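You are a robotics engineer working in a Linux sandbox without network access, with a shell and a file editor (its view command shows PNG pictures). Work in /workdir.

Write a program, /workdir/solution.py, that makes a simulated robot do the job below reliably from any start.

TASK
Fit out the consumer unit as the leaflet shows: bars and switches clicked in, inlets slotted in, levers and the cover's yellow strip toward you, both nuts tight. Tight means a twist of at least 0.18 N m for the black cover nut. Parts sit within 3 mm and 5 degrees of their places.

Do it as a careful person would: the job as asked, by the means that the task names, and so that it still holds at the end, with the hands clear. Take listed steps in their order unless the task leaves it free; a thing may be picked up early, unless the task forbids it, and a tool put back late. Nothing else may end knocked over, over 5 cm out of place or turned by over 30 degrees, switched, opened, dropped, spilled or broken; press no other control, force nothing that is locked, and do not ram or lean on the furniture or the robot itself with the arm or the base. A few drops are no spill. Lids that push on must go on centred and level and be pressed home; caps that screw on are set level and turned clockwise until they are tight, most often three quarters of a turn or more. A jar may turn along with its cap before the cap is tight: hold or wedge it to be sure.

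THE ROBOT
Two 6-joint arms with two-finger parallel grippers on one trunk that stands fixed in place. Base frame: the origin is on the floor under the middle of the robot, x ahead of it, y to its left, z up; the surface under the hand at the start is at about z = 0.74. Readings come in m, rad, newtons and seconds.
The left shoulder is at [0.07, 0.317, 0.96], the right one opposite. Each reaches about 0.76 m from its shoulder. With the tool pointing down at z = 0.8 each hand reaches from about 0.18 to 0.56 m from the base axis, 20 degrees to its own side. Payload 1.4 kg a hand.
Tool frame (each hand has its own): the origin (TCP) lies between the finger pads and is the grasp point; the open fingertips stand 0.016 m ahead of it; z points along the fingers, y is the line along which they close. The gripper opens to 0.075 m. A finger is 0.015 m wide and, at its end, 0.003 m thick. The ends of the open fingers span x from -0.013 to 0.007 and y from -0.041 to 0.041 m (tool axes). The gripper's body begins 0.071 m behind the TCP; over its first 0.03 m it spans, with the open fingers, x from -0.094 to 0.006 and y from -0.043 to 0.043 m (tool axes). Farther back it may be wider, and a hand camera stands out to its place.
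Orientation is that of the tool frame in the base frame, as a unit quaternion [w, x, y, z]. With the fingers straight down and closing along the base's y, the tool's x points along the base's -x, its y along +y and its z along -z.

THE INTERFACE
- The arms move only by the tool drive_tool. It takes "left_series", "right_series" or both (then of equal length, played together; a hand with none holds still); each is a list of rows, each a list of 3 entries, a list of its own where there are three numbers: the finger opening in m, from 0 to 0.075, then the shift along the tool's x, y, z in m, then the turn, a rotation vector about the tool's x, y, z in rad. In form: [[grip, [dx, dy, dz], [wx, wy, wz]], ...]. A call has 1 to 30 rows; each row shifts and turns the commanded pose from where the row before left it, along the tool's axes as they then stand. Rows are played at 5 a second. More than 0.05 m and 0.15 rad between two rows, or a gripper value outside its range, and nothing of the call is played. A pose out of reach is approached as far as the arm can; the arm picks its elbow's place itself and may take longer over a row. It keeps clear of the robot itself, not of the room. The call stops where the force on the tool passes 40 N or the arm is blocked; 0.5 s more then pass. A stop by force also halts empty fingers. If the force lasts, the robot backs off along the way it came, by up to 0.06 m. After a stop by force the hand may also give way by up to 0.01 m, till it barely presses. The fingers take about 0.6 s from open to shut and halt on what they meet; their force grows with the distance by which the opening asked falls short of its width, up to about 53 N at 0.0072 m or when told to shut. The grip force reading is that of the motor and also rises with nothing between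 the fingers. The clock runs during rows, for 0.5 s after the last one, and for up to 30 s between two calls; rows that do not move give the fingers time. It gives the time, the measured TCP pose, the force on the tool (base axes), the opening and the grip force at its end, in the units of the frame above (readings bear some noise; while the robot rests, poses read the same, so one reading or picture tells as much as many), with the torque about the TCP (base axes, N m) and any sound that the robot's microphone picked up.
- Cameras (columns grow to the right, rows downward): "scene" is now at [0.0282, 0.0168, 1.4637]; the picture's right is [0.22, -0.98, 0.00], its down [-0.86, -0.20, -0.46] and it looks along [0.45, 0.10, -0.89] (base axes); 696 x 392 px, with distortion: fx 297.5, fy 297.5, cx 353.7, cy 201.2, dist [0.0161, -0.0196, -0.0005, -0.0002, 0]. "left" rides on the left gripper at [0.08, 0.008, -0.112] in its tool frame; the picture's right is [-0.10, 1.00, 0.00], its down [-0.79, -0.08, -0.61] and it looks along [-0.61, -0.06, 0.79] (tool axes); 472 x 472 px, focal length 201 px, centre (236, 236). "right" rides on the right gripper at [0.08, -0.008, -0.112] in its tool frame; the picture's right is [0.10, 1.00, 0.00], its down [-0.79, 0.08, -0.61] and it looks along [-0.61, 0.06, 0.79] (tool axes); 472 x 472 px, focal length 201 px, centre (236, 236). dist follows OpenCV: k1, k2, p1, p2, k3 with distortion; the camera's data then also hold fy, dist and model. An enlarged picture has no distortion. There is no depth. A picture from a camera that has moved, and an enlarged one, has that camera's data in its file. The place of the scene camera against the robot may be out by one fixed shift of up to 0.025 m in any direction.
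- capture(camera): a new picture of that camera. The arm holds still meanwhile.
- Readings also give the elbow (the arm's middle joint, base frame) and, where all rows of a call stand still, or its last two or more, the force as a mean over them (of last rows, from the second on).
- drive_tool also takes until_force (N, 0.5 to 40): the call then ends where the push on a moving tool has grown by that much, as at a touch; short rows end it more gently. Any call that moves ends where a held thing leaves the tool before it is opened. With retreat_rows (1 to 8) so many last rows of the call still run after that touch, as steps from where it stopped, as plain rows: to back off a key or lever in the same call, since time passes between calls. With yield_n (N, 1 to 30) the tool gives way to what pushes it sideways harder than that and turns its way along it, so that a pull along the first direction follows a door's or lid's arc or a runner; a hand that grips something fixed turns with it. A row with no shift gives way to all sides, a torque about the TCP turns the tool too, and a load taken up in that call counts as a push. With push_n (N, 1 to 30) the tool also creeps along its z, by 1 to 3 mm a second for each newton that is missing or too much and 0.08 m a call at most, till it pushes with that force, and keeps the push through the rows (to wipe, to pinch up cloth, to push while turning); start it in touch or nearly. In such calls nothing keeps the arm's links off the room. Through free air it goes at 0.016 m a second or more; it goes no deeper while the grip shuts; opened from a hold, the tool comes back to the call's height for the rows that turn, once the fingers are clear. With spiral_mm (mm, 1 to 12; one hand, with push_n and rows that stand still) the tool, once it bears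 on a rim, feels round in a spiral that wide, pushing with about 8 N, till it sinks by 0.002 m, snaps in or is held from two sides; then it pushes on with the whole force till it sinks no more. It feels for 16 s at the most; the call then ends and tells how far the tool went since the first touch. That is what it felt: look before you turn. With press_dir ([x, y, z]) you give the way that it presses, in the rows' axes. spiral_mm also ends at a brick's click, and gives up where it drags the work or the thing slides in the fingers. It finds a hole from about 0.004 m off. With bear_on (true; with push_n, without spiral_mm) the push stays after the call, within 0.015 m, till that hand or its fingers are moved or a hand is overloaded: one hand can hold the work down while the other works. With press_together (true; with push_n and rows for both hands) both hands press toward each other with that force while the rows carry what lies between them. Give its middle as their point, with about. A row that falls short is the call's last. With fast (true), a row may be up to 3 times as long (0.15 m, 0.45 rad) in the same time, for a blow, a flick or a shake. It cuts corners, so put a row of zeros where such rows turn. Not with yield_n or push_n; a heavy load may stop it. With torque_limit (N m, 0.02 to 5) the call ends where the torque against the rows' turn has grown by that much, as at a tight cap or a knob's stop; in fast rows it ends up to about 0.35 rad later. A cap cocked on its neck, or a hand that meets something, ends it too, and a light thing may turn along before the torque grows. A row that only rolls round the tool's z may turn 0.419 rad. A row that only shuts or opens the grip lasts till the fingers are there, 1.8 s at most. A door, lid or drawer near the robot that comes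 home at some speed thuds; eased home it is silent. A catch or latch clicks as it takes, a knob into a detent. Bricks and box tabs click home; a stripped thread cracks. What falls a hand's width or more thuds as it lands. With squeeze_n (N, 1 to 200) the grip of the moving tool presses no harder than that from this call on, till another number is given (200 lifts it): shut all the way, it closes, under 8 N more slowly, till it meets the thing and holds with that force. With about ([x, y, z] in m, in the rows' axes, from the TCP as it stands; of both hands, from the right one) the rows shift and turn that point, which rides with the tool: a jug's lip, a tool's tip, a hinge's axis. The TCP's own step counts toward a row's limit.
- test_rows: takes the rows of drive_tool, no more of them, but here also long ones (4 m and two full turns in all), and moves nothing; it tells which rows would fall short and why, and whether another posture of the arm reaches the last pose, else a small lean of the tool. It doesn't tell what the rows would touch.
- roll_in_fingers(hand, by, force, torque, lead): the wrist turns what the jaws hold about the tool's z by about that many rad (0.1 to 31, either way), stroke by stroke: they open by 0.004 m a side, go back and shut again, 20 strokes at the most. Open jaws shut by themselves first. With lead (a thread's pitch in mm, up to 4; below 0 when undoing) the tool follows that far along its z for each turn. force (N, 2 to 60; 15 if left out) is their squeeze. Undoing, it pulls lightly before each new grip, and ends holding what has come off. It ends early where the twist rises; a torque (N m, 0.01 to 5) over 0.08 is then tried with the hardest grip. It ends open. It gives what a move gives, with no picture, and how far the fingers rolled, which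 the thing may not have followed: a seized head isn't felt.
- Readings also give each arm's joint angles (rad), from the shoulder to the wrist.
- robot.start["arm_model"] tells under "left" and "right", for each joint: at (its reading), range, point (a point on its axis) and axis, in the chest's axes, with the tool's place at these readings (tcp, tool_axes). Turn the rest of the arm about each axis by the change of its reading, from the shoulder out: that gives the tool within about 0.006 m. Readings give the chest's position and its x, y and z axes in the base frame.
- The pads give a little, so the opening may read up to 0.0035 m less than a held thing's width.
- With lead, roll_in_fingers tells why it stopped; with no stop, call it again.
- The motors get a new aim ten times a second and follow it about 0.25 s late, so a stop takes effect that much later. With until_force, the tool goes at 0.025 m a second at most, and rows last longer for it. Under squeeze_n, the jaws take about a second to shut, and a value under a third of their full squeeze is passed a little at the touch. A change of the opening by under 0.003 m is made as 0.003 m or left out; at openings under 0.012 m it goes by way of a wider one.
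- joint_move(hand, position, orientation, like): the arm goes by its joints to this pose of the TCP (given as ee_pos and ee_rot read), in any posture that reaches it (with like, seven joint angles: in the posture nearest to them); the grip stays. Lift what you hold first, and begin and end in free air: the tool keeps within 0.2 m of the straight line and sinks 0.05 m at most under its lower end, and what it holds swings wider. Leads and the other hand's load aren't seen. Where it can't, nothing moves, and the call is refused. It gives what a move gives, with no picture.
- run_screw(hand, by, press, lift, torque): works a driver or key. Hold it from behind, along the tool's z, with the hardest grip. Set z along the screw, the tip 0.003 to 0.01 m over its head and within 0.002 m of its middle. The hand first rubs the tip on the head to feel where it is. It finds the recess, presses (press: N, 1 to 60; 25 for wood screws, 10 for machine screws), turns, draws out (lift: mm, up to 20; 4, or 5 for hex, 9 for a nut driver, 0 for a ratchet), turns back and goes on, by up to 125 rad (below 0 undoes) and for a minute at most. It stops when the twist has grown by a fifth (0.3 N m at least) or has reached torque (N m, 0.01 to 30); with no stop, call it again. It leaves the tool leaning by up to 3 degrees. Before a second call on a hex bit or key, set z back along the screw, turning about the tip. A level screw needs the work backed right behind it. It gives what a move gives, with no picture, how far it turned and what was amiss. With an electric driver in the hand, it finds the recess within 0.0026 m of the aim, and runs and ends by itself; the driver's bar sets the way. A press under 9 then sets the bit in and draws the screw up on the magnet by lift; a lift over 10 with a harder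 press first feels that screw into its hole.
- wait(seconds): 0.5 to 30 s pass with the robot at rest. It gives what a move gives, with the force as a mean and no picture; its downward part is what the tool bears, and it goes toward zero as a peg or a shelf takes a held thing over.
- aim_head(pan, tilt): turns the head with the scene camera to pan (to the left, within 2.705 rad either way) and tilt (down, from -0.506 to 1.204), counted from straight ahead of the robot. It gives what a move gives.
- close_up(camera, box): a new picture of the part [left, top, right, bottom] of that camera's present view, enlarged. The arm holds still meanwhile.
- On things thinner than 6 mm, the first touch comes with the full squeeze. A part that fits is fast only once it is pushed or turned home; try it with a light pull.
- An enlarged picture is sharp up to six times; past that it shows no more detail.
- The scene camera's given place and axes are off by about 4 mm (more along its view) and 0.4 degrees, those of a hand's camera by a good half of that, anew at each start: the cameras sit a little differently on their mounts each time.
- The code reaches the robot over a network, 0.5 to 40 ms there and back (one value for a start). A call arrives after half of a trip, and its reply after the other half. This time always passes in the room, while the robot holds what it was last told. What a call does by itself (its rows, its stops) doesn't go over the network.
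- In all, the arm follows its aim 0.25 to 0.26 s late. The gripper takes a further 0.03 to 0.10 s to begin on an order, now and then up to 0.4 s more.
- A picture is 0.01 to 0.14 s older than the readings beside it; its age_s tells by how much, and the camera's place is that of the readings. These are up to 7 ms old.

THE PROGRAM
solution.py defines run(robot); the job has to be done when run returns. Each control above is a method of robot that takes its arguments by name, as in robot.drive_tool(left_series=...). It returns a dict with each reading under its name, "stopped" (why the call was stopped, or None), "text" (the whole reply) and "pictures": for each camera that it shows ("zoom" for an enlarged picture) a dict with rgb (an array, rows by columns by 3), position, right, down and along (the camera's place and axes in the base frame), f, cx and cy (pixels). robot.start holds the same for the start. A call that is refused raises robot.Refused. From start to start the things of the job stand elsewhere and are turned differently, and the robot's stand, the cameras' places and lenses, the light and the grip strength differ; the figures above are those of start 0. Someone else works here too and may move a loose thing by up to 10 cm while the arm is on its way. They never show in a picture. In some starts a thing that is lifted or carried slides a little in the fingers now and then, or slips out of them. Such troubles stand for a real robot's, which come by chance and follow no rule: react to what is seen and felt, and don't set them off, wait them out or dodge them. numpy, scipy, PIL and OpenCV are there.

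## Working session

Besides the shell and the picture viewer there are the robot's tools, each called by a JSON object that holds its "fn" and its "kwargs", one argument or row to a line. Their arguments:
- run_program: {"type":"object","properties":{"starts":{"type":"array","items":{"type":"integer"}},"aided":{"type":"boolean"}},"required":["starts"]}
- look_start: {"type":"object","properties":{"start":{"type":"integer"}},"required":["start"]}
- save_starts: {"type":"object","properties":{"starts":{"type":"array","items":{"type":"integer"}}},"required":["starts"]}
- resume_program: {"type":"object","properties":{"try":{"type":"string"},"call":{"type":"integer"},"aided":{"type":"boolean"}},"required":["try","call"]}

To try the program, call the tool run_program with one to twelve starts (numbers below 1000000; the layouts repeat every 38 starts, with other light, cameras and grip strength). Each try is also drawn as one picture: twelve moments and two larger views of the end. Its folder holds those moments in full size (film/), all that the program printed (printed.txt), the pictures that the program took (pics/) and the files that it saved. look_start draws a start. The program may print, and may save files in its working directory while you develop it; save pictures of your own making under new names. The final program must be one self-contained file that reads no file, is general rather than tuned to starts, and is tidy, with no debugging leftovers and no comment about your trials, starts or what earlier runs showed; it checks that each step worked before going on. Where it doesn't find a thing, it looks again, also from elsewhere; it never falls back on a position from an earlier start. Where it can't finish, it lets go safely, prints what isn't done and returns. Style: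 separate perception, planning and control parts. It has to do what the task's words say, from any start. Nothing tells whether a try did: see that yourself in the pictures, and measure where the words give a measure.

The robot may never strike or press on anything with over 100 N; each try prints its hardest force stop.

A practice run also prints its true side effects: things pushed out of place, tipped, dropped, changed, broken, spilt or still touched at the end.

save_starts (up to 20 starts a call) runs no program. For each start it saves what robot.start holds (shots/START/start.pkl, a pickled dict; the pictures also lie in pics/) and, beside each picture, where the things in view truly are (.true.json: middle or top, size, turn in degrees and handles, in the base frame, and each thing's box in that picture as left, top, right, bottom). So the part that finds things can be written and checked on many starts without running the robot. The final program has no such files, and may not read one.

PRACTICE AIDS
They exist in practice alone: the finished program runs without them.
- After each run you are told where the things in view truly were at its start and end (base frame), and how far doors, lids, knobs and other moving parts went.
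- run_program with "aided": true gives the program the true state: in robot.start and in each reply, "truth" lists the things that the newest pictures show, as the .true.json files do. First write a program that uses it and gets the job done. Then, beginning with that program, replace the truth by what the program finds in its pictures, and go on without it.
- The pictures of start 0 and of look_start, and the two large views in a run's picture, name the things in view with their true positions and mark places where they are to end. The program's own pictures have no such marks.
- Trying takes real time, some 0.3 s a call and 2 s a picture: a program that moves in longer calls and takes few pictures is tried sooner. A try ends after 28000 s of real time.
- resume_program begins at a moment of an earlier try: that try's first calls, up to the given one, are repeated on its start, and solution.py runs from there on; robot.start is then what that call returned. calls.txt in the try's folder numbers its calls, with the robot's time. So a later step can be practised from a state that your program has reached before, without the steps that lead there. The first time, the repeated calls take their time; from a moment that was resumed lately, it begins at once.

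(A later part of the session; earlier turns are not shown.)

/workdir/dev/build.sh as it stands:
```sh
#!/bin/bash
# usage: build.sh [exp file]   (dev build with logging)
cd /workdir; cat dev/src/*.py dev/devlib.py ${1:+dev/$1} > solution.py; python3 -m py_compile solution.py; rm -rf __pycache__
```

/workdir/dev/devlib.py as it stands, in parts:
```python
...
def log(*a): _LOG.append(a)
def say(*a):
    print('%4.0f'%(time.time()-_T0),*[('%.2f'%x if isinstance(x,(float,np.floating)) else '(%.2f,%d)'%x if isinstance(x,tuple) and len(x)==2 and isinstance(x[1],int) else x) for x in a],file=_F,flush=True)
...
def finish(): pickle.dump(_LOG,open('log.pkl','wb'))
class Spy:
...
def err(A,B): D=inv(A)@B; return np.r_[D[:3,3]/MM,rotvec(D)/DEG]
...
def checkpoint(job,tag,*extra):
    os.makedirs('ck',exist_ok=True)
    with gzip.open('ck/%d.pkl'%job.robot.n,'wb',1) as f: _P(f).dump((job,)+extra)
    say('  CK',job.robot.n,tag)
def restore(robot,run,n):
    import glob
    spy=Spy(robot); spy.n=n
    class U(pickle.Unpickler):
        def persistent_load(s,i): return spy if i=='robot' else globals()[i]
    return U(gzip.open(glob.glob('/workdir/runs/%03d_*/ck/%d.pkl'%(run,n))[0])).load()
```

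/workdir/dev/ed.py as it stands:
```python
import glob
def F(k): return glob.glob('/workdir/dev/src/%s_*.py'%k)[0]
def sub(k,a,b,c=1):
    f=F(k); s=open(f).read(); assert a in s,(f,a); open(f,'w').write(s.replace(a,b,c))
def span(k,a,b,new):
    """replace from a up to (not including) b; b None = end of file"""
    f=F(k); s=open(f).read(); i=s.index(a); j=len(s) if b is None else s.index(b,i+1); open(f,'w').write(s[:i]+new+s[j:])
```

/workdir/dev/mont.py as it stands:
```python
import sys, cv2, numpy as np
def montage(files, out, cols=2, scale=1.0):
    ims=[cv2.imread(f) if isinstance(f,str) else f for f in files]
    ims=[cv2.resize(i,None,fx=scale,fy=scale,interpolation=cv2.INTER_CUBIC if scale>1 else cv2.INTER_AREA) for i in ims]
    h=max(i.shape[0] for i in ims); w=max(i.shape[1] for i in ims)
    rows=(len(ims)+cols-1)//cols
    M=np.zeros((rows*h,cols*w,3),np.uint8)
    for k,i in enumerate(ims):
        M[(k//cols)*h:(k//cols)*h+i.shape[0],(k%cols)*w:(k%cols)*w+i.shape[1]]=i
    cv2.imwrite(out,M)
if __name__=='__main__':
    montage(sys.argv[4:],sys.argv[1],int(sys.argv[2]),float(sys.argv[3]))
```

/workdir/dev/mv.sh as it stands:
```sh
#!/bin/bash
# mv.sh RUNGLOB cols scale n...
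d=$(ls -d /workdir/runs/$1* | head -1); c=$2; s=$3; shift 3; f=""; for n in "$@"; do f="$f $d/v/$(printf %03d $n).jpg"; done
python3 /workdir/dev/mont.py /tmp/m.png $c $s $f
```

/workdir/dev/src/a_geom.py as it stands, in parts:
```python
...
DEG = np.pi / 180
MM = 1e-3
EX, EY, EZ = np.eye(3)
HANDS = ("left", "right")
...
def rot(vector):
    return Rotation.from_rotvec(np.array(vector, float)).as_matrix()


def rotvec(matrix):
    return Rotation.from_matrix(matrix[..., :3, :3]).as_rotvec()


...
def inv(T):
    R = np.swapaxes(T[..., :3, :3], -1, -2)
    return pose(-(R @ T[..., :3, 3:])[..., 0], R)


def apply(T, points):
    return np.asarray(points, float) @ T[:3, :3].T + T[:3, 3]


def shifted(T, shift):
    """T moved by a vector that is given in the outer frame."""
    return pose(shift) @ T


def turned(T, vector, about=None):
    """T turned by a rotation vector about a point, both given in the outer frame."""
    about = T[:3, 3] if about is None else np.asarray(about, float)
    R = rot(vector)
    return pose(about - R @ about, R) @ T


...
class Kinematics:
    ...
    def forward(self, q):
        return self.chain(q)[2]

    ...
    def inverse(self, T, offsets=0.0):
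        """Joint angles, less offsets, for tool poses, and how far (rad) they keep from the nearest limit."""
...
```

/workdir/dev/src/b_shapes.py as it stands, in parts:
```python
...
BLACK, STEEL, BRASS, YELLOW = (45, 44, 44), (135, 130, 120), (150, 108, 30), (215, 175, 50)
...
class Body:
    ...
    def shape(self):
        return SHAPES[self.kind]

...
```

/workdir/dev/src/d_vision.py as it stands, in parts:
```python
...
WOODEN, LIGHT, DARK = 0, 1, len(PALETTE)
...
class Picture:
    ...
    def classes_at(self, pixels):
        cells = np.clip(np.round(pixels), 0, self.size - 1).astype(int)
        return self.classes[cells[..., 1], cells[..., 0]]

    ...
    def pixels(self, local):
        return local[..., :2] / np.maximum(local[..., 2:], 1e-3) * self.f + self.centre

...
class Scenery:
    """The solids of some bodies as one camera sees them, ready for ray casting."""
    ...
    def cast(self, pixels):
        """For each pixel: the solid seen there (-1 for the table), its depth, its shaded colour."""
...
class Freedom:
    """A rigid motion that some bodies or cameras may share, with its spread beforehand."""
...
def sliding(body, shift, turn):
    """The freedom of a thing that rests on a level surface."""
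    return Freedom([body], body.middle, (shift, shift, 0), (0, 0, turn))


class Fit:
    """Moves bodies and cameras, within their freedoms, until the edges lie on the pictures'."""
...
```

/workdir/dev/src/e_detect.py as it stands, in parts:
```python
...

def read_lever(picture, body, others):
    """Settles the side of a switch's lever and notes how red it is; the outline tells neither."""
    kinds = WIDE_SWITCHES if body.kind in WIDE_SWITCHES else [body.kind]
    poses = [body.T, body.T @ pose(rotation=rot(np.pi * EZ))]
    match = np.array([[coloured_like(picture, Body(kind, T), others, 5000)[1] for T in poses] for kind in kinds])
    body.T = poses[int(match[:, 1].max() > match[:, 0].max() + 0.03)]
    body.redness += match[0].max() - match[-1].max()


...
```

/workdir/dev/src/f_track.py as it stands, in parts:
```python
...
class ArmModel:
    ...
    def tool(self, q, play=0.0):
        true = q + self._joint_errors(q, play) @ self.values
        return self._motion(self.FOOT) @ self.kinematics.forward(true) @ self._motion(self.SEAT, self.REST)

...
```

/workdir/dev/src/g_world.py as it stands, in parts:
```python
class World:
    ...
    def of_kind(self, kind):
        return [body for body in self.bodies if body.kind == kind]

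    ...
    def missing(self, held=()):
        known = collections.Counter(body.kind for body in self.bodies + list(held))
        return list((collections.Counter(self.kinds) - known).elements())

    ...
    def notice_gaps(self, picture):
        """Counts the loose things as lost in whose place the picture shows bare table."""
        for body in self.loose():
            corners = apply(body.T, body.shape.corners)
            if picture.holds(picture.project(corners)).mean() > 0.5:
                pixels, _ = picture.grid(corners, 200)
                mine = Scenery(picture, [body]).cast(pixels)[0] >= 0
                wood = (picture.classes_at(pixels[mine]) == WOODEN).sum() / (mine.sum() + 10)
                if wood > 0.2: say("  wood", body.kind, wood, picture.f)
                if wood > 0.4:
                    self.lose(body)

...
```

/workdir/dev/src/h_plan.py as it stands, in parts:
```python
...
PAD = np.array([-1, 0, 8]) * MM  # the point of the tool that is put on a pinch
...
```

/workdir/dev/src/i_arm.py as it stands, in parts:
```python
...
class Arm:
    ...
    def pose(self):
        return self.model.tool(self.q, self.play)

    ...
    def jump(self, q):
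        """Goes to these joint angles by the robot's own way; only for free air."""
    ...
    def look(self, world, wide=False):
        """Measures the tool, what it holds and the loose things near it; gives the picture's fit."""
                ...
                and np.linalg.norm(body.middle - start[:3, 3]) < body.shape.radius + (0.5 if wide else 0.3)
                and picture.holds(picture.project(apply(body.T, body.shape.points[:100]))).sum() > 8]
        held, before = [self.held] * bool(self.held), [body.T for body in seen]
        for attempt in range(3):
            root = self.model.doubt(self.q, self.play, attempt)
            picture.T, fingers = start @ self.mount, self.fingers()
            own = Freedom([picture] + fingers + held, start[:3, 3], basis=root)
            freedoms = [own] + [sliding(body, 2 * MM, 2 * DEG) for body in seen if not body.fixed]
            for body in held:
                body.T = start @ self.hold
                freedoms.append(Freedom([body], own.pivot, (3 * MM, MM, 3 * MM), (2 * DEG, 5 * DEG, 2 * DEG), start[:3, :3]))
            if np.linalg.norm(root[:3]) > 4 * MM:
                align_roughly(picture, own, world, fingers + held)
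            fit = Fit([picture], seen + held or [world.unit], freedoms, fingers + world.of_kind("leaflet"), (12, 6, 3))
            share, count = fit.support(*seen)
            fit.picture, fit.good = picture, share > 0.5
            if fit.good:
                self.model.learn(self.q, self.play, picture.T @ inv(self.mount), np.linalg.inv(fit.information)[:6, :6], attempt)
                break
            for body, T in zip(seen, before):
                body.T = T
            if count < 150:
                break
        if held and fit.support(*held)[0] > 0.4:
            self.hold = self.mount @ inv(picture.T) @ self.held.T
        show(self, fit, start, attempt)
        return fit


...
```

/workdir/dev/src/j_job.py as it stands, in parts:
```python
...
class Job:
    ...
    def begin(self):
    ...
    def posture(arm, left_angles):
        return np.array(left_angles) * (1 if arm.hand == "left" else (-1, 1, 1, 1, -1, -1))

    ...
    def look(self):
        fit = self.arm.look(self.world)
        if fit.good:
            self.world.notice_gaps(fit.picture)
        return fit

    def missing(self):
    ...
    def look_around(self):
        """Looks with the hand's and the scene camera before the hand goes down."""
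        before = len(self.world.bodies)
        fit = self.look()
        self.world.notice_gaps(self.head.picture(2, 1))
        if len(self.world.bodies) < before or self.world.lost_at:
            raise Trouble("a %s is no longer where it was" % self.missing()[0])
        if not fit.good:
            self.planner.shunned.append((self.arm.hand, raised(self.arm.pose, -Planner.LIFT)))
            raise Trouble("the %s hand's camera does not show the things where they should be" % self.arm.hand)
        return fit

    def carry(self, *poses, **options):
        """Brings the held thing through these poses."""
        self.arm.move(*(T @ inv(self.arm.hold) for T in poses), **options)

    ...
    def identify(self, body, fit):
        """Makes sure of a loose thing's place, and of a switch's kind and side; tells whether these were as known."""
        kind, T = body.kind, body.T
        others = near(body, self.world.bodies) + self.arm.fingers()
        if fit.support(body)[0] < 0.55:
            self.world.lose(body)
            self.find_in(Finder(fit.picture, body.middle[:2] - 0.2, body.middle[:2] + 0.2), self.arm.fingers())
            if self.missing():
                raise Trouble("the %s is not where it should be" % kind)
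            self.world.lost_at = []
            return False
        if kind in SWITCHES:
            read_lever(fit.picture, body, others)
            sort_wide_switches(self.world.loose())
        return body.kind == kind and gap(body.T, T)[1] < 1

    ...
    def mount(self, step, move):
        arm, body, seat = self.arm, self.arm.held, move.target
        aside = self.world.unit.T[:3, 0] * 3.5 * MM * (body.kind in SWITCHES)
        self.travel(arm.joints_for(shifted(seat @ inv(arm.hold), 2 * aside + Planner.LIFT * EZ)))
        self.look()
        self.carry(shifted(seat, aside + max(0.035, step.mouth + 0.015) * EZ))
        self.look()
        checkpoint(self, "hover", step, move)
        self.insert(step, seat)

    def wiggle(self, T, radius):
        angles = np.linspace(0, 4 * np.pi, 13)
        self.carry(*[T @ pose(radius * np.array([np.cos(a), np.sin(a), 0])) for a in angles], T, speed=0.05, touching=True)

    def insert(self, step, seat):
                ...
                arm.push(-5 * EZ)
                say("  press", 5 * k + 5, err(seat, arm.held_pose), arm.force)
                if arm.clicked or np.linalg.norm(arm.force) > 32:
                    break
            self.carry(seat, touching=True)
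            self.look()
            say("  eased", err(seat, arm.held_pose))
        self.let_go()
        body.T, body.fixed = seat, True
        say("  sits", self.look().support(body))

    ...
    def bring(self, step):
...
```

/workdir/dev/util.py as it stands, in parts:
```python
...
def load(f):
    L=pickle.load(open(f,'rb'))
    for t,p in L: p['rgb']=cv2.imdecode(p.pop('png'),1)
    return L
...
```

```bash
cd /workdir; grep -A9 "call 44" runs/018_start0/log.txt; dev/mv.sh 018_start0 3 0.5 14 16 18 19 12 29
```

```text
  79 main switch (part 8) call 44 main switch [174.6 458.0 757.9] left 2.35  tilt 30 44.20
  83   look #15 l (0.92,746)  corr [-0.2 -1.0  0.3] 0.1
  84   wood neutral bar 0.27 472.90
  84   wood neutral bar 0.33 472.90
  84   wood nut 0.27 472.90
  84   wood nut 0.37 472.90
  86   look #16 l (0.91,281)  corr [ 0.2  0.4 -0.2] 0.0
  86   at [ 0.0  0.6  0.3 -0.0  0.1 -0.1]
  92   look #17 l (0.85,708)  corr [-0.8 -0.0 -0.2] 0.1 held (0.46,72)
  92   hold [-0.7 -0.0  0.3 -0.2 -6.5 -0.6] 44.00 w 3.83
```

View /tmp/m.png

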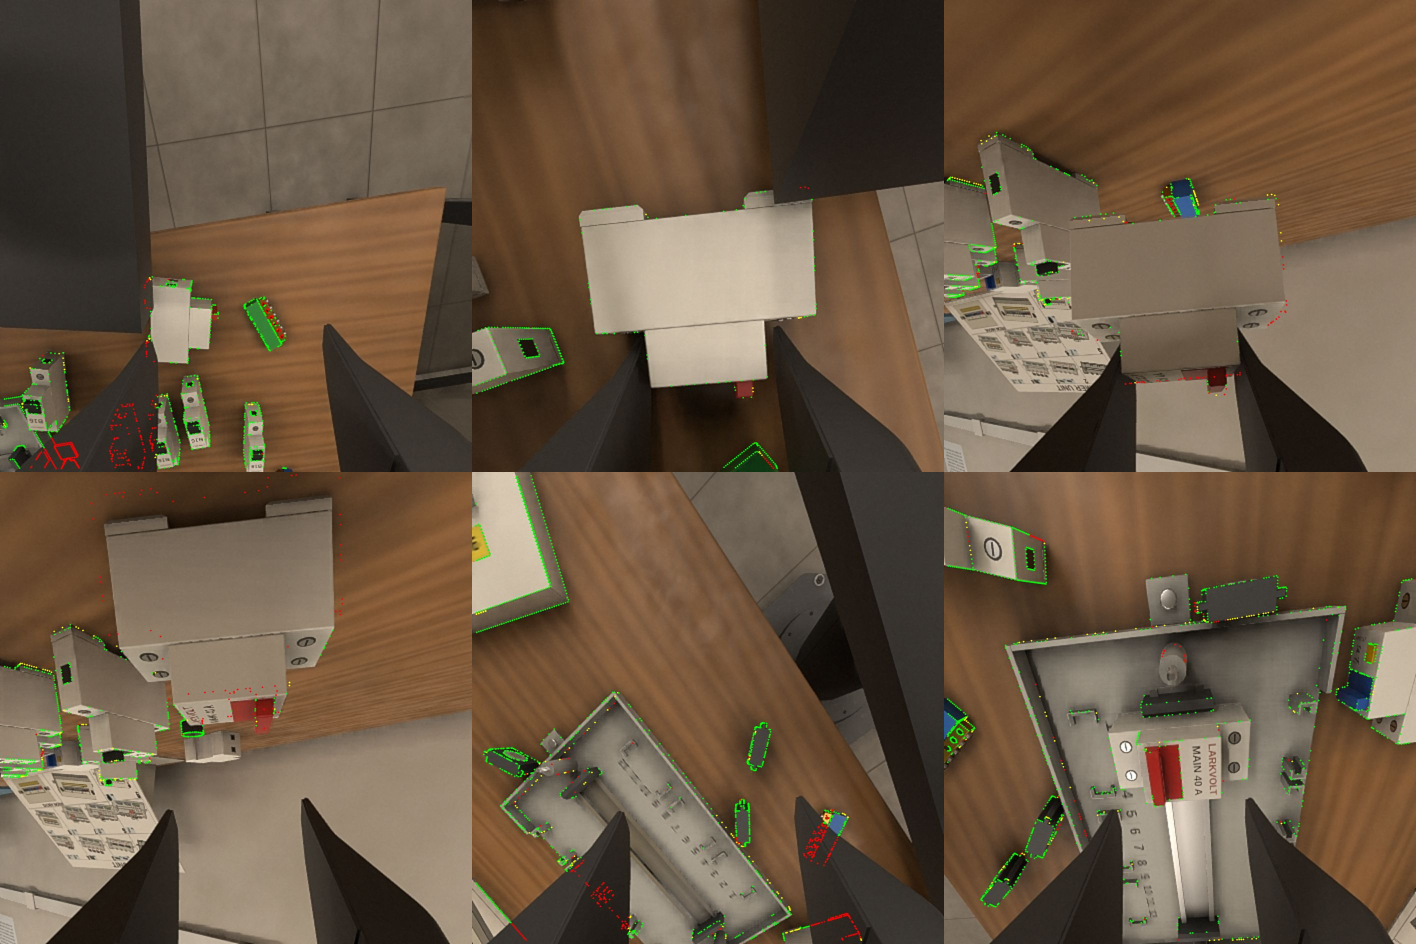

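```bash
cd /workdir/dev
python3 - <<'EOF'
from ed import *
sub('g','''                mine = Scenery(picture, [body]).cast(pixels)[0] >= 0
                wood = (picture.classes_at(pixels[mine]) == WOODEN).sum() / (mine.sum() + 10)
                if wood > 0.2: say''','''                scenery = Scenery(picture, [body])
                solid, _, shade = scenery.cast(pixels)
                top = (solid >= 0) & (shade[:, 0] > 0.95 * scenery.colour[solid, 0]) & (scenery.colour[solid] != BRASS).any(1)
                wood = (picture.classes_at(pixels[top]) == WOODEN).sum() / (top.sum() + 8)
                if wood > 0.25: say''')
sub('e','''def read_lever(''','''def refit(picture, body, others, starts, freedom):
    """Fits a body anew from several starting poses, leaves it at the best one and gives its support."""
    best, most = body.T, 0
    for body.T in starts:
        support = Fit([picture], [body], [freedom()], others, (20, 10, 5, 3), 200).support()[0]
        if support > most + 0.02:
            best, most = body.T, support
        if most > 0.8:
            break
    body.T = best
    return most


def refit_resting(picture, body, others):
    steps = sorted(itertools.product((0, -1, 1, -2, 2), repeat=2), key=np.linalg.norm)
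    starts = [shifted(body.T, (7 * MM * x, 7 * MM * y, 0)) for x, y in steps]
    return refit(picture, body, others, starts, lambda: sliding(body, 6 * MM, 10 * DEG))


def refit_held(picture, body, others, tool):
    steps = sorted(itertools.product((0, -1, 1), (0, -1, 1), (0, -1, 1, -2, 2)), key=np.linalg.norm)[:21]
    pad, axes = apply(tool, PAD), tool[:3, :3]
    starts = [shifted(turned(body.T, 12 * DEG * turn * axes[:, 1], pad), axes @ (6 * MM * x, 0, 6 * MM * z)) for x, z, turn in steps]
    return refit(picture, body, others, starts, lambda: Freedom([body], pad, (5 * MM, MM, 5 * MM), (2 * DEG, 10 * DEG, 2 * DEG), axes))


def read_lever(''')
sub('i','''        if held and fit.support(*held)[0] > 0.4:
            self.hold = self.mount @ inv(picture.T) @ self.held.T
''','''        for body in held:
            self.hold_support = fit.support(body)[0]
            if self.hold_support < 0.6:
                self.hold_support = refit_held(picture, body, fingers + seen, picture.T @ inv(self.mount))
                say("  refit", self.hold_support, err(self.hold, self.mount @ inv(picture.T) @ body.T))
            if self.hold_support > 0.45:
                self.hold = self.mount @ inv(picture.T) @ body.T
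''')
sub('i','''fingers + world.of_kind("leaflet"), (12''','''fingers + world.of_kind("leaflet") + [world.trunk], (12''')
sub('j','''        if fit.support(body)[0] < 0.55:
''','''        if fit.support(body)[0] < 0.65 and refit_resting(fit.picture, body, others) < 0.55:
''')
sub('j','''        before = len(self.world.bodies)
        fit = self.look()
        self.world.notice_gaps(self.head.picture(2, 1))
        if len(self.world.bodies) < before or self.world.lost_at:
''','''        fit = self.look()
        for picture in [fit.picture] * fit.good + [self.head.picture(2, 1)]:
            self.world.notice_gaps(picture)
        if self.world.lost_at and self.missing():
''')
sub('j','''        fit = self.arm.look(self.world)
        if fit.good:
            self.world.notice_gaps(fit.picture)
        return fit
''','''        return self.arm.look(self.world)
''')
sub('j','''        checkpoint(self, "hover", step, move)
''','''        checkpoint(self, "hover", step, move)
        if body.kind == "nut": raise KeyError
''')
sub('j','''        angles = np.linspace(0, 4 * np.pi, 13)
        self.carry(*[T @ pose(radius * np.array([np.cos(a), np.sin(a), 0])) for a in angles], T, speed=0.05, touching=True)
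''','''        angles, twist = np.linspace(0, 4 * np.pi, 13), min(radius / self.arm.held.shape.radius, 1.5 * DEG)
        self.carry(*[T @ pose((radius * np.cos(a), radius * np.sin(a), 0), rot(twist * np.sin(1.5 * a) * EZ)) for a in angles],
                   T, speed=0.05, touching=True)
''')
sub('j','''        body.T, body.fixed = seat, True
''','''        body.T, body.fixed = seat, True
''')
EOF
cat > exp8.py <<'EOF'

def run(robot):
  job=Job(Spy(robot))
  try:
    job.begin()
    for k in (range(19) if 'start27' not in os.getcwd() else [16,17]): job.bring(job.steps[k])
    checkpoint(job,'end')
  except Exception: say(traceback.format_exc())
  finish()
EOF
./build.sh exp8.py
```

```text
(no output)
```

{"fn": "run_program", "kwargs": {
  "starts": [22,27]
}}

```text
start 22: the program ran to its end; ended at 148 s after 235 calls; force stops 0; side effects: none; picture: runs/019_start22/film.png
truly, at the start (base frame, m): cable inlet middle [0.291, 0.169, 0.758], turned 108.0 degrees; cable inlet middle [0.234, 0.156, 0.758], turned 101.0 degrees; cable inlet middle [0.553, 0.133, 0.758], turned 144.0 degrees; cable inlet middle [0.266, 0.027, 0.758], turned -88.0 degrees; white front cover middle [0.387, -0.382, 0.763], turned -110.0 degrees; red main switch middle [0.603, 0.23, 0.758], turned -100.0 degrees; blue earth leakage switch middle [0.511, 0.412, 0.758], turned 109.0 degrees; narrow circuit breaker middle [0.507, 0.203, 0.776], turned -88.0 degrees; narrow circuit breaker middle [0.374, 0.414, 0.776], turned -87.0 degrees; narrow circuit breaker middle [0.493, 0.297, 0.776], turned -69.0 degrees; blue earth leakage switch middle [0.249, 0.349, 0.758], turned 93.0 degrees; narrow circuit breaker middle [0.363, 0.349, 0.776], turned -94.0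 degrees; narrow circuit breaker middle [0.393, 0.273, 0.776], turned -88.0 degrees; narrow circuit breaker middle [0.373, 0.215, 0.776], turned -88.0 degrees; green earth bar middle [0.328, 0.276, 0.746], turned -78.0 degrees; blue neutral bar middle [0.227, 0.461, 0.746], turned -143.0 degrees
truly, at the end (base frame, m): cable inlet middle [0.291, 0.169, 0.758], turned 108.0 degrees; cable inlet middle [0.234, 0.156, 0.758], turned 101.0 degrees; cable inlet middle [0.553, 0.133, 0.758], turned 144.0 degrees; cable inlet middle [0.266, 0.027, 0.758], turned -88.0 degrees; white front cover middle [0.387, -0.382, 0.763], turned -110.0 degrees; red main switch middle [0.603, 0.23, 0.758], turned -100.0 degrees; blue earth leakage switch middle [0.511, 0.412, 0.758], turned 109.0 degrees; narrow circuit breaker middle [0.507, 0.203, 0.776], turned -88.0 degrees; narrow circuit breaker middle [0.374, 0.414, 0.776], turned -87.0 degrees; narrow circuit breaker middle [0.493, 0.297, 0.776], turned -69.0 degrees; blue earth leakage switch middle [0.262, 0.565, 0.758], turned 142.0 degrees; narrow circuit breaker middle [0.363, 0.349, 0.776], turned -94.0 degrees; narrow circuit breaker middle [0.393, 0.273, 0.776], turned -88.0 degrees; narrow circuit breaker middle [0.373, 0.215, 0.776], turned -88.0 degrees; green earth bar middle [0.328, 0.276, 0.746], turned -78.0 degrees; blue neutral bar middle [0.227, 0.461, 0.746], turned -143.0 degrees

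start 27: the program ran to its end; ended at 155 s after 86 calls; force stops 0; side effects: cu knob1 is still touched; picture: runs/019_start27/film.png
truly, at the start (base frame, m): cable inlet middle [0.279, 0.171, 0.758], turned -99.0 degrees; cable inlet middle [0.299, 0.029, 0.758], turned -140.0 degrees; cable inlet middle [0.24, -0.049, 0.758], turned 92.0 degrees; cable inlet middle [0.346, -0.038, 0.758], turned -100.0 degrees; white front cover middle [0.483, -0.379, 0.763], turned 157.0 degrees; red main switch middle [0.314, 0.531, 0.758], turned 93.0 degrees; blue earth leakage switch middle [0.534, 0.55, 0.758], turned 167.0 degrees; narrow circuit breaker middle [0.482, 0.283, 0.776], turned -85.0 degrees; narrow circuit breaker middle [0.377, 0.463, 0.776], turned -94.0 degrees; narrow circuit breaker middle [0.336, 0.389, 0.776], turned -82.0 degrees; blue earth leakage switch middle [0.489, 0.393, 0.758], turned 31.0 degrees; narrow circuit breaker middle [0.275, 0.256, 0.776], turned -52.0 degrees; narrow circuit breaker middle [0.38, 0.281, 0.776], turned -100.0 degrees; narrow circuit breaker middle [0.379, 0.231, 0.776], turned -85.0 degrees; green earth bar middle [0.208, 0.093, 0.746], turned 95.0 degrees; blue neutral bar middle [0.193, 0.442, 0.746], turned -117.0 degrees
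truly, at the end (base frame, m): cable inlet middle [0.279, 0.171, 0.758], turned -99.0 degrees; cable inlet middle [0.299, 0.029, 0.758], turned -140.0 degrees; cable inlet middle [0.24, -0.049, 0.758], turned 92.0 degrees; cable inlet middle [0.346, -0.038, 0.758], turned -100.0 degrees; white front cover middle [0.45, 0.028, 0.786], turned -82.0 degrees; red main switch middle [0.314, 0.531, 0.758], turned 93.0 degrees; blue earth leakage switch middle [0.534, 0.55, 0.758], turned 167.0 degrees; narrow circuit breaker middle [0.482, 0.283, 0.776], turned -85.0 degrees; narrow circuit breaker middle [0.377, 0.463, 0.776], turned -94.0 degrees; narrow circuit breaker middle [0.336, 0.389, 0.776], turned -82.0 degrees; blue earth leakage switch middle [0.489, 0.393, 0.758], turned 31.0 degrees; narrow circuit breaker middle [0.275, 0.256, 0.776], turned -52.0 degrees; narrow circuit breaker middle [0.38, 0.281, 0.776], turned -100.0 degrees; narrow circuit breaker middle [0.379, 0.231, 0.776], turned -85.0 degrees; green earth bar middle [0.208, 0.093, 0.746], turned 95.0 degrees; blue neutral bar middle [0.193, 0.442, 0.746], turned -117.0 degrees
```

```bash
cd /workdir; grep -A100 "part 17" runs/019_start27/log.txt | cut -c1-150 | head -70; grep -E "part|TROUBLE|!!|sits|wood|refit|found|Error|wiggled" runs/019_start22/log.txt | cut -c1-150
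```

```text
  60 cover (part 17) call 45 cover [ 488.0 -396.3  763.0] right 1.68 final tilt 10 52.80
  65   look #15 r (0.94,331)  corr [-0.1  0.1 -0.2] 0.1
  68   look #16 r (0.91,300)  corr [-0.0 -0.0  0.5] 0.1
  68   at [-2.7  1.1 -3.1 -0.4 -0.6 -0.1]
  72   look #17 r (0.87,311)  corr [ 0.0  0.0 -0.0] 0.0 held (0.87,311)
  72   hold [-2.6 -0.2  0.9  0.1 -0.3 -0.1] 52.50 w 3.17
  76   look #18 r (0.80,552)  corr [-0.8 -0.1 -0.7] 0.1 held (0.89,239)
  78   look #19 r (0.82,564)  corr [-0.3 -0.3 -0.6] 0.1 held (0.90,239)
  78   CK 60 hover
  79   hover [ 1.6  0.3 -3.4 -0.1 -0.1  0.0]
  80   hover [-0.1  1.3  3.7  0.2  0.2 -0.1]
  80   hover [-1.0  1.3  1.5  0.3  0.2  0.0]
  82   mouth [ 0.1 -0.2  9.4 -0.0  0.0  0.0]
  82   look #20 r (0.87,596)  corr [ 0.1 -0.1 -0.2] 0.0 held (0.90,241)
  82   seen [ 0.4 -0.1  9.2 -0.1 -0.3  0.0]
  84   look #21 r (0.84,602)  corr [-0.1 -0.3 -0.3] 0.1 held (0.89,239)
  84   seat [-0.9  1.1  4.1  0.2  0.1 -0.0]
  86   look #22 r (0.86,1220)  corr [-0.5 -0.2 -0.5] 0.2
  86   sits (0.94,280)
  86   CK 70 move
  87 nut (part 18) call 70 nut [559.1 170.9 753.0] left 1.36 final tilt 5 24.00
  97   look #23 l (0.86,331) R corr [-8.0  4.1 -2.8] 0.6
 100   look #24 l (0.91,199)  corr [-1.8  1.4 -1.2] 0.1
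 100   at [ 2.0  0.9  2.9 -0.2  0.6  0.2]
 105   look #25 l (0.78,365) R corr [-8.4  4.4 -1.6] 0.6 held (0.70,138)
 105   hold [-1.3  0.1 -3.0  0.0  1.6  0.0] 24.00 w 0.10
 108   look #26 l (0.86,832)  corr [ 1.3 -1.7  0.5] 0.2 held (0.64,138)
 110   look #27 l (0.86,822)  corr [ 0.1 -0.6  0.1] 0.1 held (0.64,138)
 110   CK 86 hover
 111 Traceback (most recent call last):
  File "solution.py", line 2058, in run
    for k in (range(19) if 'start27' not in os.getcwd() else [16,17]): job.bring(job.steps[k])
                                                                       ~~~~~~~~~^^^^^^^^^^^^^^
  File "solution.py", line 1999, in bring
    return self.mount(step, move)
           ~~~~~~~~~~^^^^^^^^^^^^
  File "solution.py", line 1909, in mount
    if body.kind == "nut": raise KeyError
                           ^^^^^^^^^^^^^^
KeyError

  54 earth bar (part 1) call 41 leakage switch [265.5 354.3 757.9] left 1.03  tilt 5 44.20
  73 earth bar (part 1) call 58 earth bar [342.8 281.5 746.5] left 3.49  tilt 45 60.00
  76    !! 59 drive_tool left hand out of reach, approached as far as the arm can: row 24 (row 24: the arm would meet the robot's body; short by 0.015
  78    !! 63 drive_tool left hand out of reach, approached as far as the arm can: row 5 (row 5: the arm would meet the robot's body; short by 0.012 m
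  78 TROUBLE the fingers did not get round the earth bar
  81    !! 66 drive_tool left hand out of reach, approached as far as the arm can: row 17 (row 17: joint 4 at its end (1 is at the shoulder); short by
  85   found [] #18
  85 earth bar (part 1) call 78 earth bar [342.9 282.2 746.5] left 4.08  tilt 45 60.00
  86    !! 79 drive_tool left hand out of reach, approached as far as the arm can: row 1 (row 1: joint 4 at its end (1 is at the shoulder); short by 0
  87 TROUBLE the left hand's camera does not show the things where they should be
  88    !! 83 drive_tool left hand out of reach, approached as far as the arm can: row 1 (row 1: joint 4 at its end (1 is at the shoulder); short by 0
  92   found [] #20
  93 earth bar (part 1) call 95 earth bar [342.9 282.2 746.5] left 4.08  tilt 45 60.00
  94    !! 96 drive_tool left hand out of reach, approached as far as the arm can: row 1 (row 1: joint 4 at its end (1 is at the shoulder); short by 0
  95 TROUBLE the left hand's camera does not show the things where they should be
  95    !! 100 drive_tool left hand out of reach, approached as far as the arm can: row 1 (row 1: joint 4 at its end (1 is at the shoulder); short by 
  99   found [] #22
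 100 earth bar (part 1) call 112 earth bar [342.9 282.2 746.5] left 4.08  tilt 45 60.00
 101    !! 113 drive_tool left hand out of reach, approached as far as the arm can: row 1 (row 1: joint 4 at its end (1 is at the shoulder); short by 
 102 TROUBLE the left hand's camera does not show the things where they should be
 103    !! 117 drive_tool left hand out of reach, approached as far as the arm can: row 1 (row 1: joint 4 at its end (1 is at the shoulder); short by 
 107   found [] #24
 108 earth bar (part 1) call 129 earth bar [342.9 282.2 746.5] left 4.08  tilt 45 60.00
 109    !! 130 drive_tool left hand out of reach, approached as far as the arm can: row 1 (row 1: joint 4 at its end (1 is at the shoulder); short by 
 110 TROUBLE the left hand's camera does not show the things where they should be
 111    !! 134 drive_tool left hand out of reach, approached as far as the arm can: row 1 (row 1: joint 4 at its end (1 is at the shoulder); short by 
 115   found [] #26
 116 earth bar (part 1) call 146 earth bar [342.9 282.2 746.5] left 4.08  tilt 45 60.00
 117    !! 147 drive_tool left hand out of reach, approached as far as the arm can: row 1 (row 1: joint 4 at its end (1 is at the shoulder); short by 
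 118 TROUBLE the left hand's camera does not show the things where they should be
 119    !! 151 drive_tool left hand out of reach, approached as far as the arm can: row 1 (row 1: joint 4 at its end (1 is at the shoulder); short by 
 123   found [] #28
 124 earth bar (part 1) call 163 earth bar [342.9 282.2 746.5] left 4.08  tilt 45 60.00
 125    !! 164 drive_tool left hand out of reach, approached as far as the arm can: row 1 (row 1: joint 4 at its end (1 is at the shoulder); short by 
 125 TROUBLE the left hand's camera does not show the things where they should be
 126    !! 168 drive_tool left hand out of reach, approached as far as the arm can: row 1 (row 1: joint 4 at its end (1 is at the shoulder); short by 
 130   found [] #30
 131 earth bar (part 1) call 180 earth bar [342.9 282.2 746.5] left 4.08  tilt 45 60.00
 132    !! 181 drive_tool left hand out of reach, approached as far as the arm can: row 1 (row 1: joint 4 at its end (1 is at the shoulder); short by 
 133 TROUBLE the left hand's camera does not show the things where they should be
 133    !! 185 drive_tool left hand out of reach, approached as far as the arm can: row 1 (row 1: joint 4 at its end (1 is at the shoulder); short by 
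 137   found [] #32
 138 earth bar (part 1) call 197 earth bar [342.9 282.2 746.5] left 4.08  tilt 45 60.00
 139    !! 198 drive_tool left hand out of reach, approached as far as the arm can: row 1 (row 1: joint 4 at its end (1 is at the shoulder); short by 
 140 TROUBLE the left hand's camera does not show the things where they should be
 140    !! 202 drive_tool left hand out of reach, approached as far as the arm can: row 1 (row 1: joint 4 at its end (1 is at the shoulder); short by 
 144   found [] #34
 145 earth bar (part 1) call 214 earth bar [342.9 282.2 746.5] left 4.08  tilt 45 60.00
 146    !! 215 drive_tool left hand out of reach, approached as far as the arm can: row 1 (row 1: joint 4 at its end (1 is at the shoulder); short by 
 147 TROUBLE the left hand's camera does not show the things where they should be
 147    !! 219 drive_tool left hand out of reach, approached as far as the arm can: row 1 (row 1: joint 4 at its end (1 is at the shoulder); short by 
 151   found [] #36
 152 earth bar (part 1) call 231 earth bar [342.9 282.2 746.5] left 4.08  tilt 45 60.00
 153    !! 232 drive_tool left hand out of reach, approached as far as the arm can: row 1 (row 1: joint 4 at its end (1 is at the shoulder); short by 
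 154 TROUBLE the left hand's camera does not show the things where they should be
```

```bash
cd /workdir; grep -E "!!" runs/019_start22/log.txt | head -3; python3 - <<'EOF'
import pickle,numpy as np
np.set_printoptions(precision=3,suppress=True,linewidth=200)
L=pickle.load(open('/workdir/runs/019_start22/log.pkl','rb'))
F=[l for l in L if l[0]=='follow']
for i,l in enumerate(F[17:23]): print(i,l[1],l[9],l[7],'tgt',l[3],'err',(l[4]-l[3])*1000)
d=pickle.load(open('shots/0/start.pkl','rb')); print(d['arm_model']['left']['range'])
EOF
grep -E "look" runs/019_start27/log.txt | head -14; dev/mv.sh 019_start27 4 0.4 15 19 21 22 23 24 25 27
```

```text
  76    !! 59 drive_tool left hand out of reach, approached as far as the arm can: row 24 (row 24: the arm would meet the robot's body; short by 0.015 m and 0.0 rad) ['left hand out of reach, approached as far as the arm can']
  78    !! 63 drive_tool left hand out of reach, approached as far as the arm can: row 5 (row 5: the arm would meet the robot's body; short by 0.012 m and 0.0 rad) ['left hand out of reach, approached as far as the arm can']
  81    !! 66 drive_tool left hand out of reach, approached as far as the arm can: row 17 (row 17: joint 4 at its end (1 is at the shoulder); short by 0.006 m and 0.035 rad) ['left hand out of reach, approached as far as the arm can']
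0 left None 9 tgt [ 1.154  0.414  0.391  0.753 -0.075 -1.227] err [ -1.73    1.268   7.676 -13.023   0.063  -2.168]
1 left None 27 tgt [-0.272 -0.206  1.33  -0.307  0.336 -0.286] err [  -1.807 -143.027  -74.381  220.045    4.528   -6.864]
2 left None 12 tgt [-0.266  0.278  1.399 -0.859  0.334 -0.285] err [  -0.775 -607.923 -145.843  755.59     4.595   -1.073]
3 left None 9 tgt [-0.264 -0.507  1.073  0.257  0.336 -0.284] err [  12.659  -28.519 -323.377  352.417   -5.32     8.047]
4 left None 22 tgt [2.007 0.05  0.2   1.3   0.    0.   ] err [-368.129  -55.    -286.796  220.      56.204  -63.   ]
5 left None 21 tgt [-0.269 -0.202  1.329 -0.309  0.334 -0.286] err [ 1879.955   197.097 -1418.162  1831.235  -275.016   220.558]
[[-2.58309, 3.01942], [-1.53589, 2.05949], [0.0, 0.0], [0.03491, 3.05433], [-1.53589, 1.53589], [0.03491, 3.10669], [-2.05949, 2.05949]]
  19   look #2 r (0.88,2178)  corr [ 14.6 -19.2  -3.4] 2.2
  23   look #3 r (0.91,925)  corr [ 6.1 -1.9  2.0] 1.2
  26   look #4 r (0.86,2136)  corr [-1.3 -0.4 -0.7] 0.1
  31   look #5 r (0.84,1286)  corr [0.7 0.2 0.7] 0.3
  41   look #6 l (0.89,2108)  corr [ 15.2 -11.4  -6.0] 3.6
  44   look #7 l (0.92,526)  corr [ 2.1 -5.1 -0.5] 0.2
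  48   look #8 l (0.81,687)  corr [1.0 0.8 1.9] 0.6
  51   look #9 l (0.89,1994)  corr [-0.2  0.2  0.2] 0.1
  54   look #10 l (0.88,1192)  corr [ 0.3 -0.8 -0.1] 0.1
  57   look #11 l (0.94,440)  corr [-0.3  0.4 -0.2] 0.1
  60   look #13 l (0.86,1478)  corr [-0.0 -0.5  0.6] 0.1
  65   look #15 r (0.94,331)  corr [-0.1  0.1 -0.2] 0.1
  68   look #16 r (0.91,300)  corr [-0.0 -0.0  0.5] 0.1
  72   look #17 r (0.87,311)  corr [ 0.0  0.0 -0.0] 0.0 held (0.87,311)
```

View /tmp/m.png

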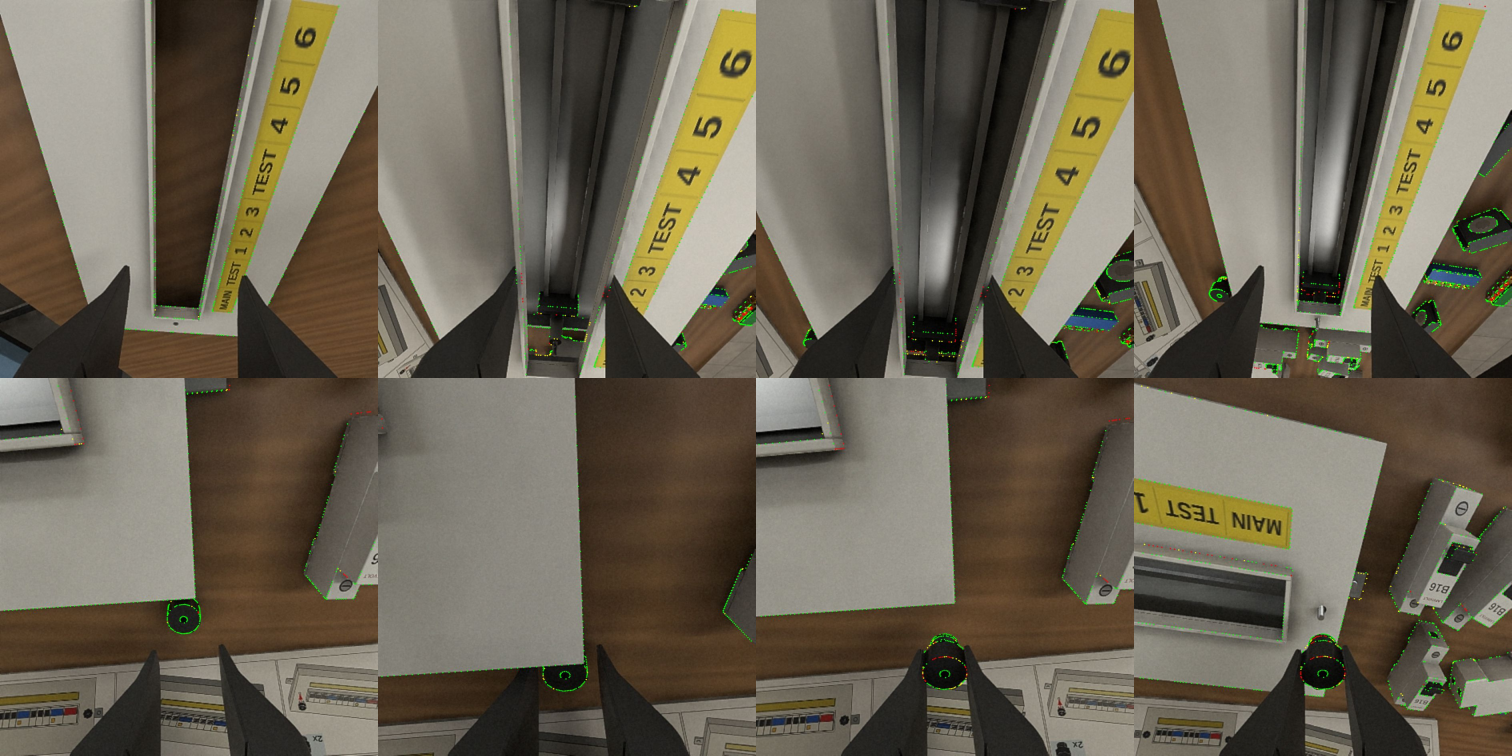

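```bash
cd /workdir; python3 - <<'EOF'
import pickle,numpy as np
np.set_printoptions(precision=3,suppress=True,linewidth=200)
L=pickle.load(open('/workdir/runs/019_start27/log.pkl','rb'))
F=[l for l in L if l[0]=='follow']
for i,l in enumerate(F[-7:]): print(i,l[1],l[9],l[7],'tgt',l[3],'err',((l[4]-l[3])*1000).round(),'lead',l[6].round(1))
EOF
cat > dev/exp10.py <<'EOF'

def run(robot):
  job=Job(Spy(robot)); rng=np.random.default_rng(0)
  try:
    for arm in job.arms.values(): arm.jump(job.posture(arm, job.PARKED))
    for h in HANDS:
        arm=job.arms[h]; arm.jump(job.posture(arm,job.READY)); K=arm.kinematics
        n=0
        while n<260:
            q=rng.uniform((-1.5,-.8,-.2,-1.4,-1.2,-2),(1.5,1.3,1.48,1.5,1.2,2)); T=K.forward(q)
            if not(0.745<T[2,3]<0.93 and T[2,2]<-0.4 and T[0,3]>0.14 and (np.linalg.norm(T[:2,3]-K.root[:2])<0.40 or T[0,3]<0.28)): continue
            n+=1
            q1=np.array([q[0],.05,.3,1.2,q[4],q[5]]); q2,r=K.inverse(shifted(T,(0.03,0,0.08)))
            if r<0.02: q2=(q1+q)/2
            Q=np.vstack([np.linspace(arm.command,q1,5)[1:],np.linspace(q1,q2,5)[1:],np.linspace(q2,q,5)[1:]])
            rows=[];A=arm.sent
            for B in K.forward(Q):
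                D=inv(A)@B; rows.append([0.075,D[:3,3].tolist(),rotvec(D).tolist()]); A=B
            rep=robot.test_rows(**{h+'_series':rows})
            log('test',h,Q,rep['text'],K.root)
        arm.jump(job.posture(arm,job.PARKED))
  except Exception: say(traceback.format_exc())
  finish()
EOF
dev/build.sh exp10.py
```

```text
0 right None 37 tgt [-2.007  0.05   0.2    1.3   -0.    -0.   ] err [ 0.  4. -6.  6. -2. -2.] lead [-1. -1.  1. -1. -1.  1.]
1 left None 30 tgt [-0.205  1.139 -0.918  1.21   0.023 -0.375] err [-3. -6. -4. -7.  1. -2.] lead [-1.   1.  -1.  -1.   0.8 -1. ]
2 left None 9 tgt [-0.211  1.254 -0.919  1.098  0.02  -0.372] err [-0. -3. 18. -7.  1. -3.] lead [-1.  1.  1. -1. -1.  1.]
3 left None 3 tgt [-0.211  1.241 -0.897  1.086  0.023 -0.379] err [-2.  7.  2. -2.  1.  2.] lead [-0.8 -1.   1.  -1.   0.8 -1. ]
4 left nut 9 tgt [-0.213  1.234 -1.118  1.318  0.024 -0.382] err [ -2.  -7.  22. -16.   0.   2.] lead [-0.5  1.  -1.   1.   0.5 -0.4]
5 left nut 11 tgt [-0.323  0.55  -0.124  1.001  0.062 -0.719] err [ 0.  5. -2.  1.  1.  3.] lead [-1. -1.  1. -1.  1. -1.]
6 left nut 6 tgt [-0.315  0.534  0.014  0.883  0.063 -0.729] err [ 1.  2. -5.  4. -1.  1.] lead [ 1.  -1.   1.  -1.   0.1 -1. ]
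```

{"fn": "run_program", "kwargs": {
  "starts": [22]
}}

```text
start 22: the program ran to its end; ended at 22 s after 526 calls; force stops 0; side effects: none; picture: runs/020_start22/film.png
truly, at the start (base frame, m): cable inlet middle [0.291, 0.169, 0.758], turned 108.0 degrees; cable inlet middle [0.234, 0.156, 0.758], turned 101.0 degrees; cable inlet middle [0.553, 0.133, 0.758], turned 144.0 degrees; cable inlet middle [0.266, 0.027, 0.758], turned -88.0 degrees; white front cover middle [0.387, -0.382, 0.763], turned -110.0 degrees; red main switch middle [0.603, 0.23, 0.758], turned -100.0 degrees; blue earth leakage switch middle [0.511, 0.412, 0.758], turned 109.0 degrees; narrow circuit breaker middle [0.507, 0.203, 0.776], turned -88.0 degrees; narrow circuit breaker middle [0.374, 0.414, 0.776], turned -87.0 degrees; narrow circuit breaker middle [0.493, 0.297, 0.776], turned -69.0 degrees; blue earth leakage switch middle [0.249, 0.349, 0.758], turned 93.0 degrees; narrow circuit breaker middle [0.363, 0.349, 0.776], turned -94.0 degrees; narrow circuit breaker middle [0.393, 0.273, 0.776], turned -88.0 degrees; narrow circuit breaker middle [0.373, 0.215, 0.776], turned -88.0 degrees; green earth bar middle [0.328, 0.276, 0.746], turned -78.0 degrees; blue neutral bar middle [0.227, 0.461, 0.746], turned -143.0 degrees
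truly, at the end (base frame, m): cable inlet middle [0.291, 0.169, 0.758], turned 108.0 degrees; cable inlet middle [0.234, 0.156, 0.758], turned 101.0 degrees; cable inlet middle [0.553, 0.133, 0.758], turned 144.0 degrees; cable inlet middle [0.266, 0.027, 0.758], turned -88.0 degrees; white front cover middle [0.387, -0.382, 0.763], turned -110.0 degrees; red main switch middle [0.603, 0.23, 0.758], turned -100.0 degrees; blue earth leakage switch middle [0.511, 0.412, 0.758], turned 109.0 degrees; narrow circuit breaker middle [0.507, 0.203, 0.776], turned -88.0 degrees; narrow circuit breaker middle [0.374, 0.414, 0.776], turned -87.0 degrees; narrow circuit breaker middle [0.493, 0.297, 0.776], turned -69.0 degrees; blue earth leakage switch middle [0.249, 0.349, 0.758], turned 93.0 degrees; narrow circuit breaker middle [0.363, 0.349, 0.776], turned -94.0 degrees; narrow circuit breaker middle [0.393, 0.273, 0.776], turned -88.0 degrees; narrow circuit breaker middle [0.373, 0.215, 0.776], turned -88.0 degrees; green earth bar middle [0.328, 0.276, 0.746], turned -78.0 degrees; blue neutral bar middle [0.227, 0.461, 0.746], turned -143.0 degrees
```

```bash
cd /workdir; cat runs/020*/log.txt; python3 - <<'EOF'
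import pickle,numpy as np,re,collections
L=pickle.load(open('/workdir/runs/020_start22/log.pkl','rb'))
T=[l for l in L if l[0]=='test']; print(len(T))
c=collections.Counter(re.sub(r'[\d.,]+ ?','',l[3].split('\n')[0])[:200] for l in T)
for k,v in c.most_common(8): print(v,k)
print([l[3] for l in T if 'body' in l[3]][:2])
EOF
```

```text
520
345 every row is in reach
49 right hand would fall short: row (row : the arm would meet the robot's body; short by m and rad; no clear posture reaches the last pose from here)
46 left hand would fall short: row (row : the arm would meet the robot's body; short by m and rad; no clear posture reaches the last pose from here)
17 right hand would fall short: row (row : the arm would meet the robot's body; short by m and rad; no clear posture reaches the last pose from here; it does with the tool turned by [--] rad about the ba
16 left hand would fall short: row (row : the arm would meet the robot's body; short by m and rad; no clear posture reaches the last pose from here; it does with the tool turned by [-] rad about the base
15 right hand would fall short: row (row : the arm would meet the robot's body; short by m and rad; no clear posture reaches the last pose from here; it does with the tool turned by [-] rad about the bas
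11 left hand would fall short: row (row : the arm would meet the robot's body; short by m and rad; no clear posture reaches the last pose from here; it does with the tool turned by [--] rad about the bas
10 left hand would fall short: row (row : the arm would meet the robot's body; short by m and rad; no clear posture reaches the last pose from here; it does with the tool turned by [] rad about the base 
["left hand would fall short: row 8, 9, 10, 11, 12 (row 8: the arm would meet the robot's body; short by 0.015 m and 0.035 rad; no clear posture reaches the last pose from here)", "left hand would fall short: row 11, 12 (row 11: the arm would meet the robot's body; short by 0.013 m and 0.0 rad; no clear posture reaches the last pose from here; it does with the tool turned by [0.209, 0.314, 0.367] rad about the base axes)"]
```

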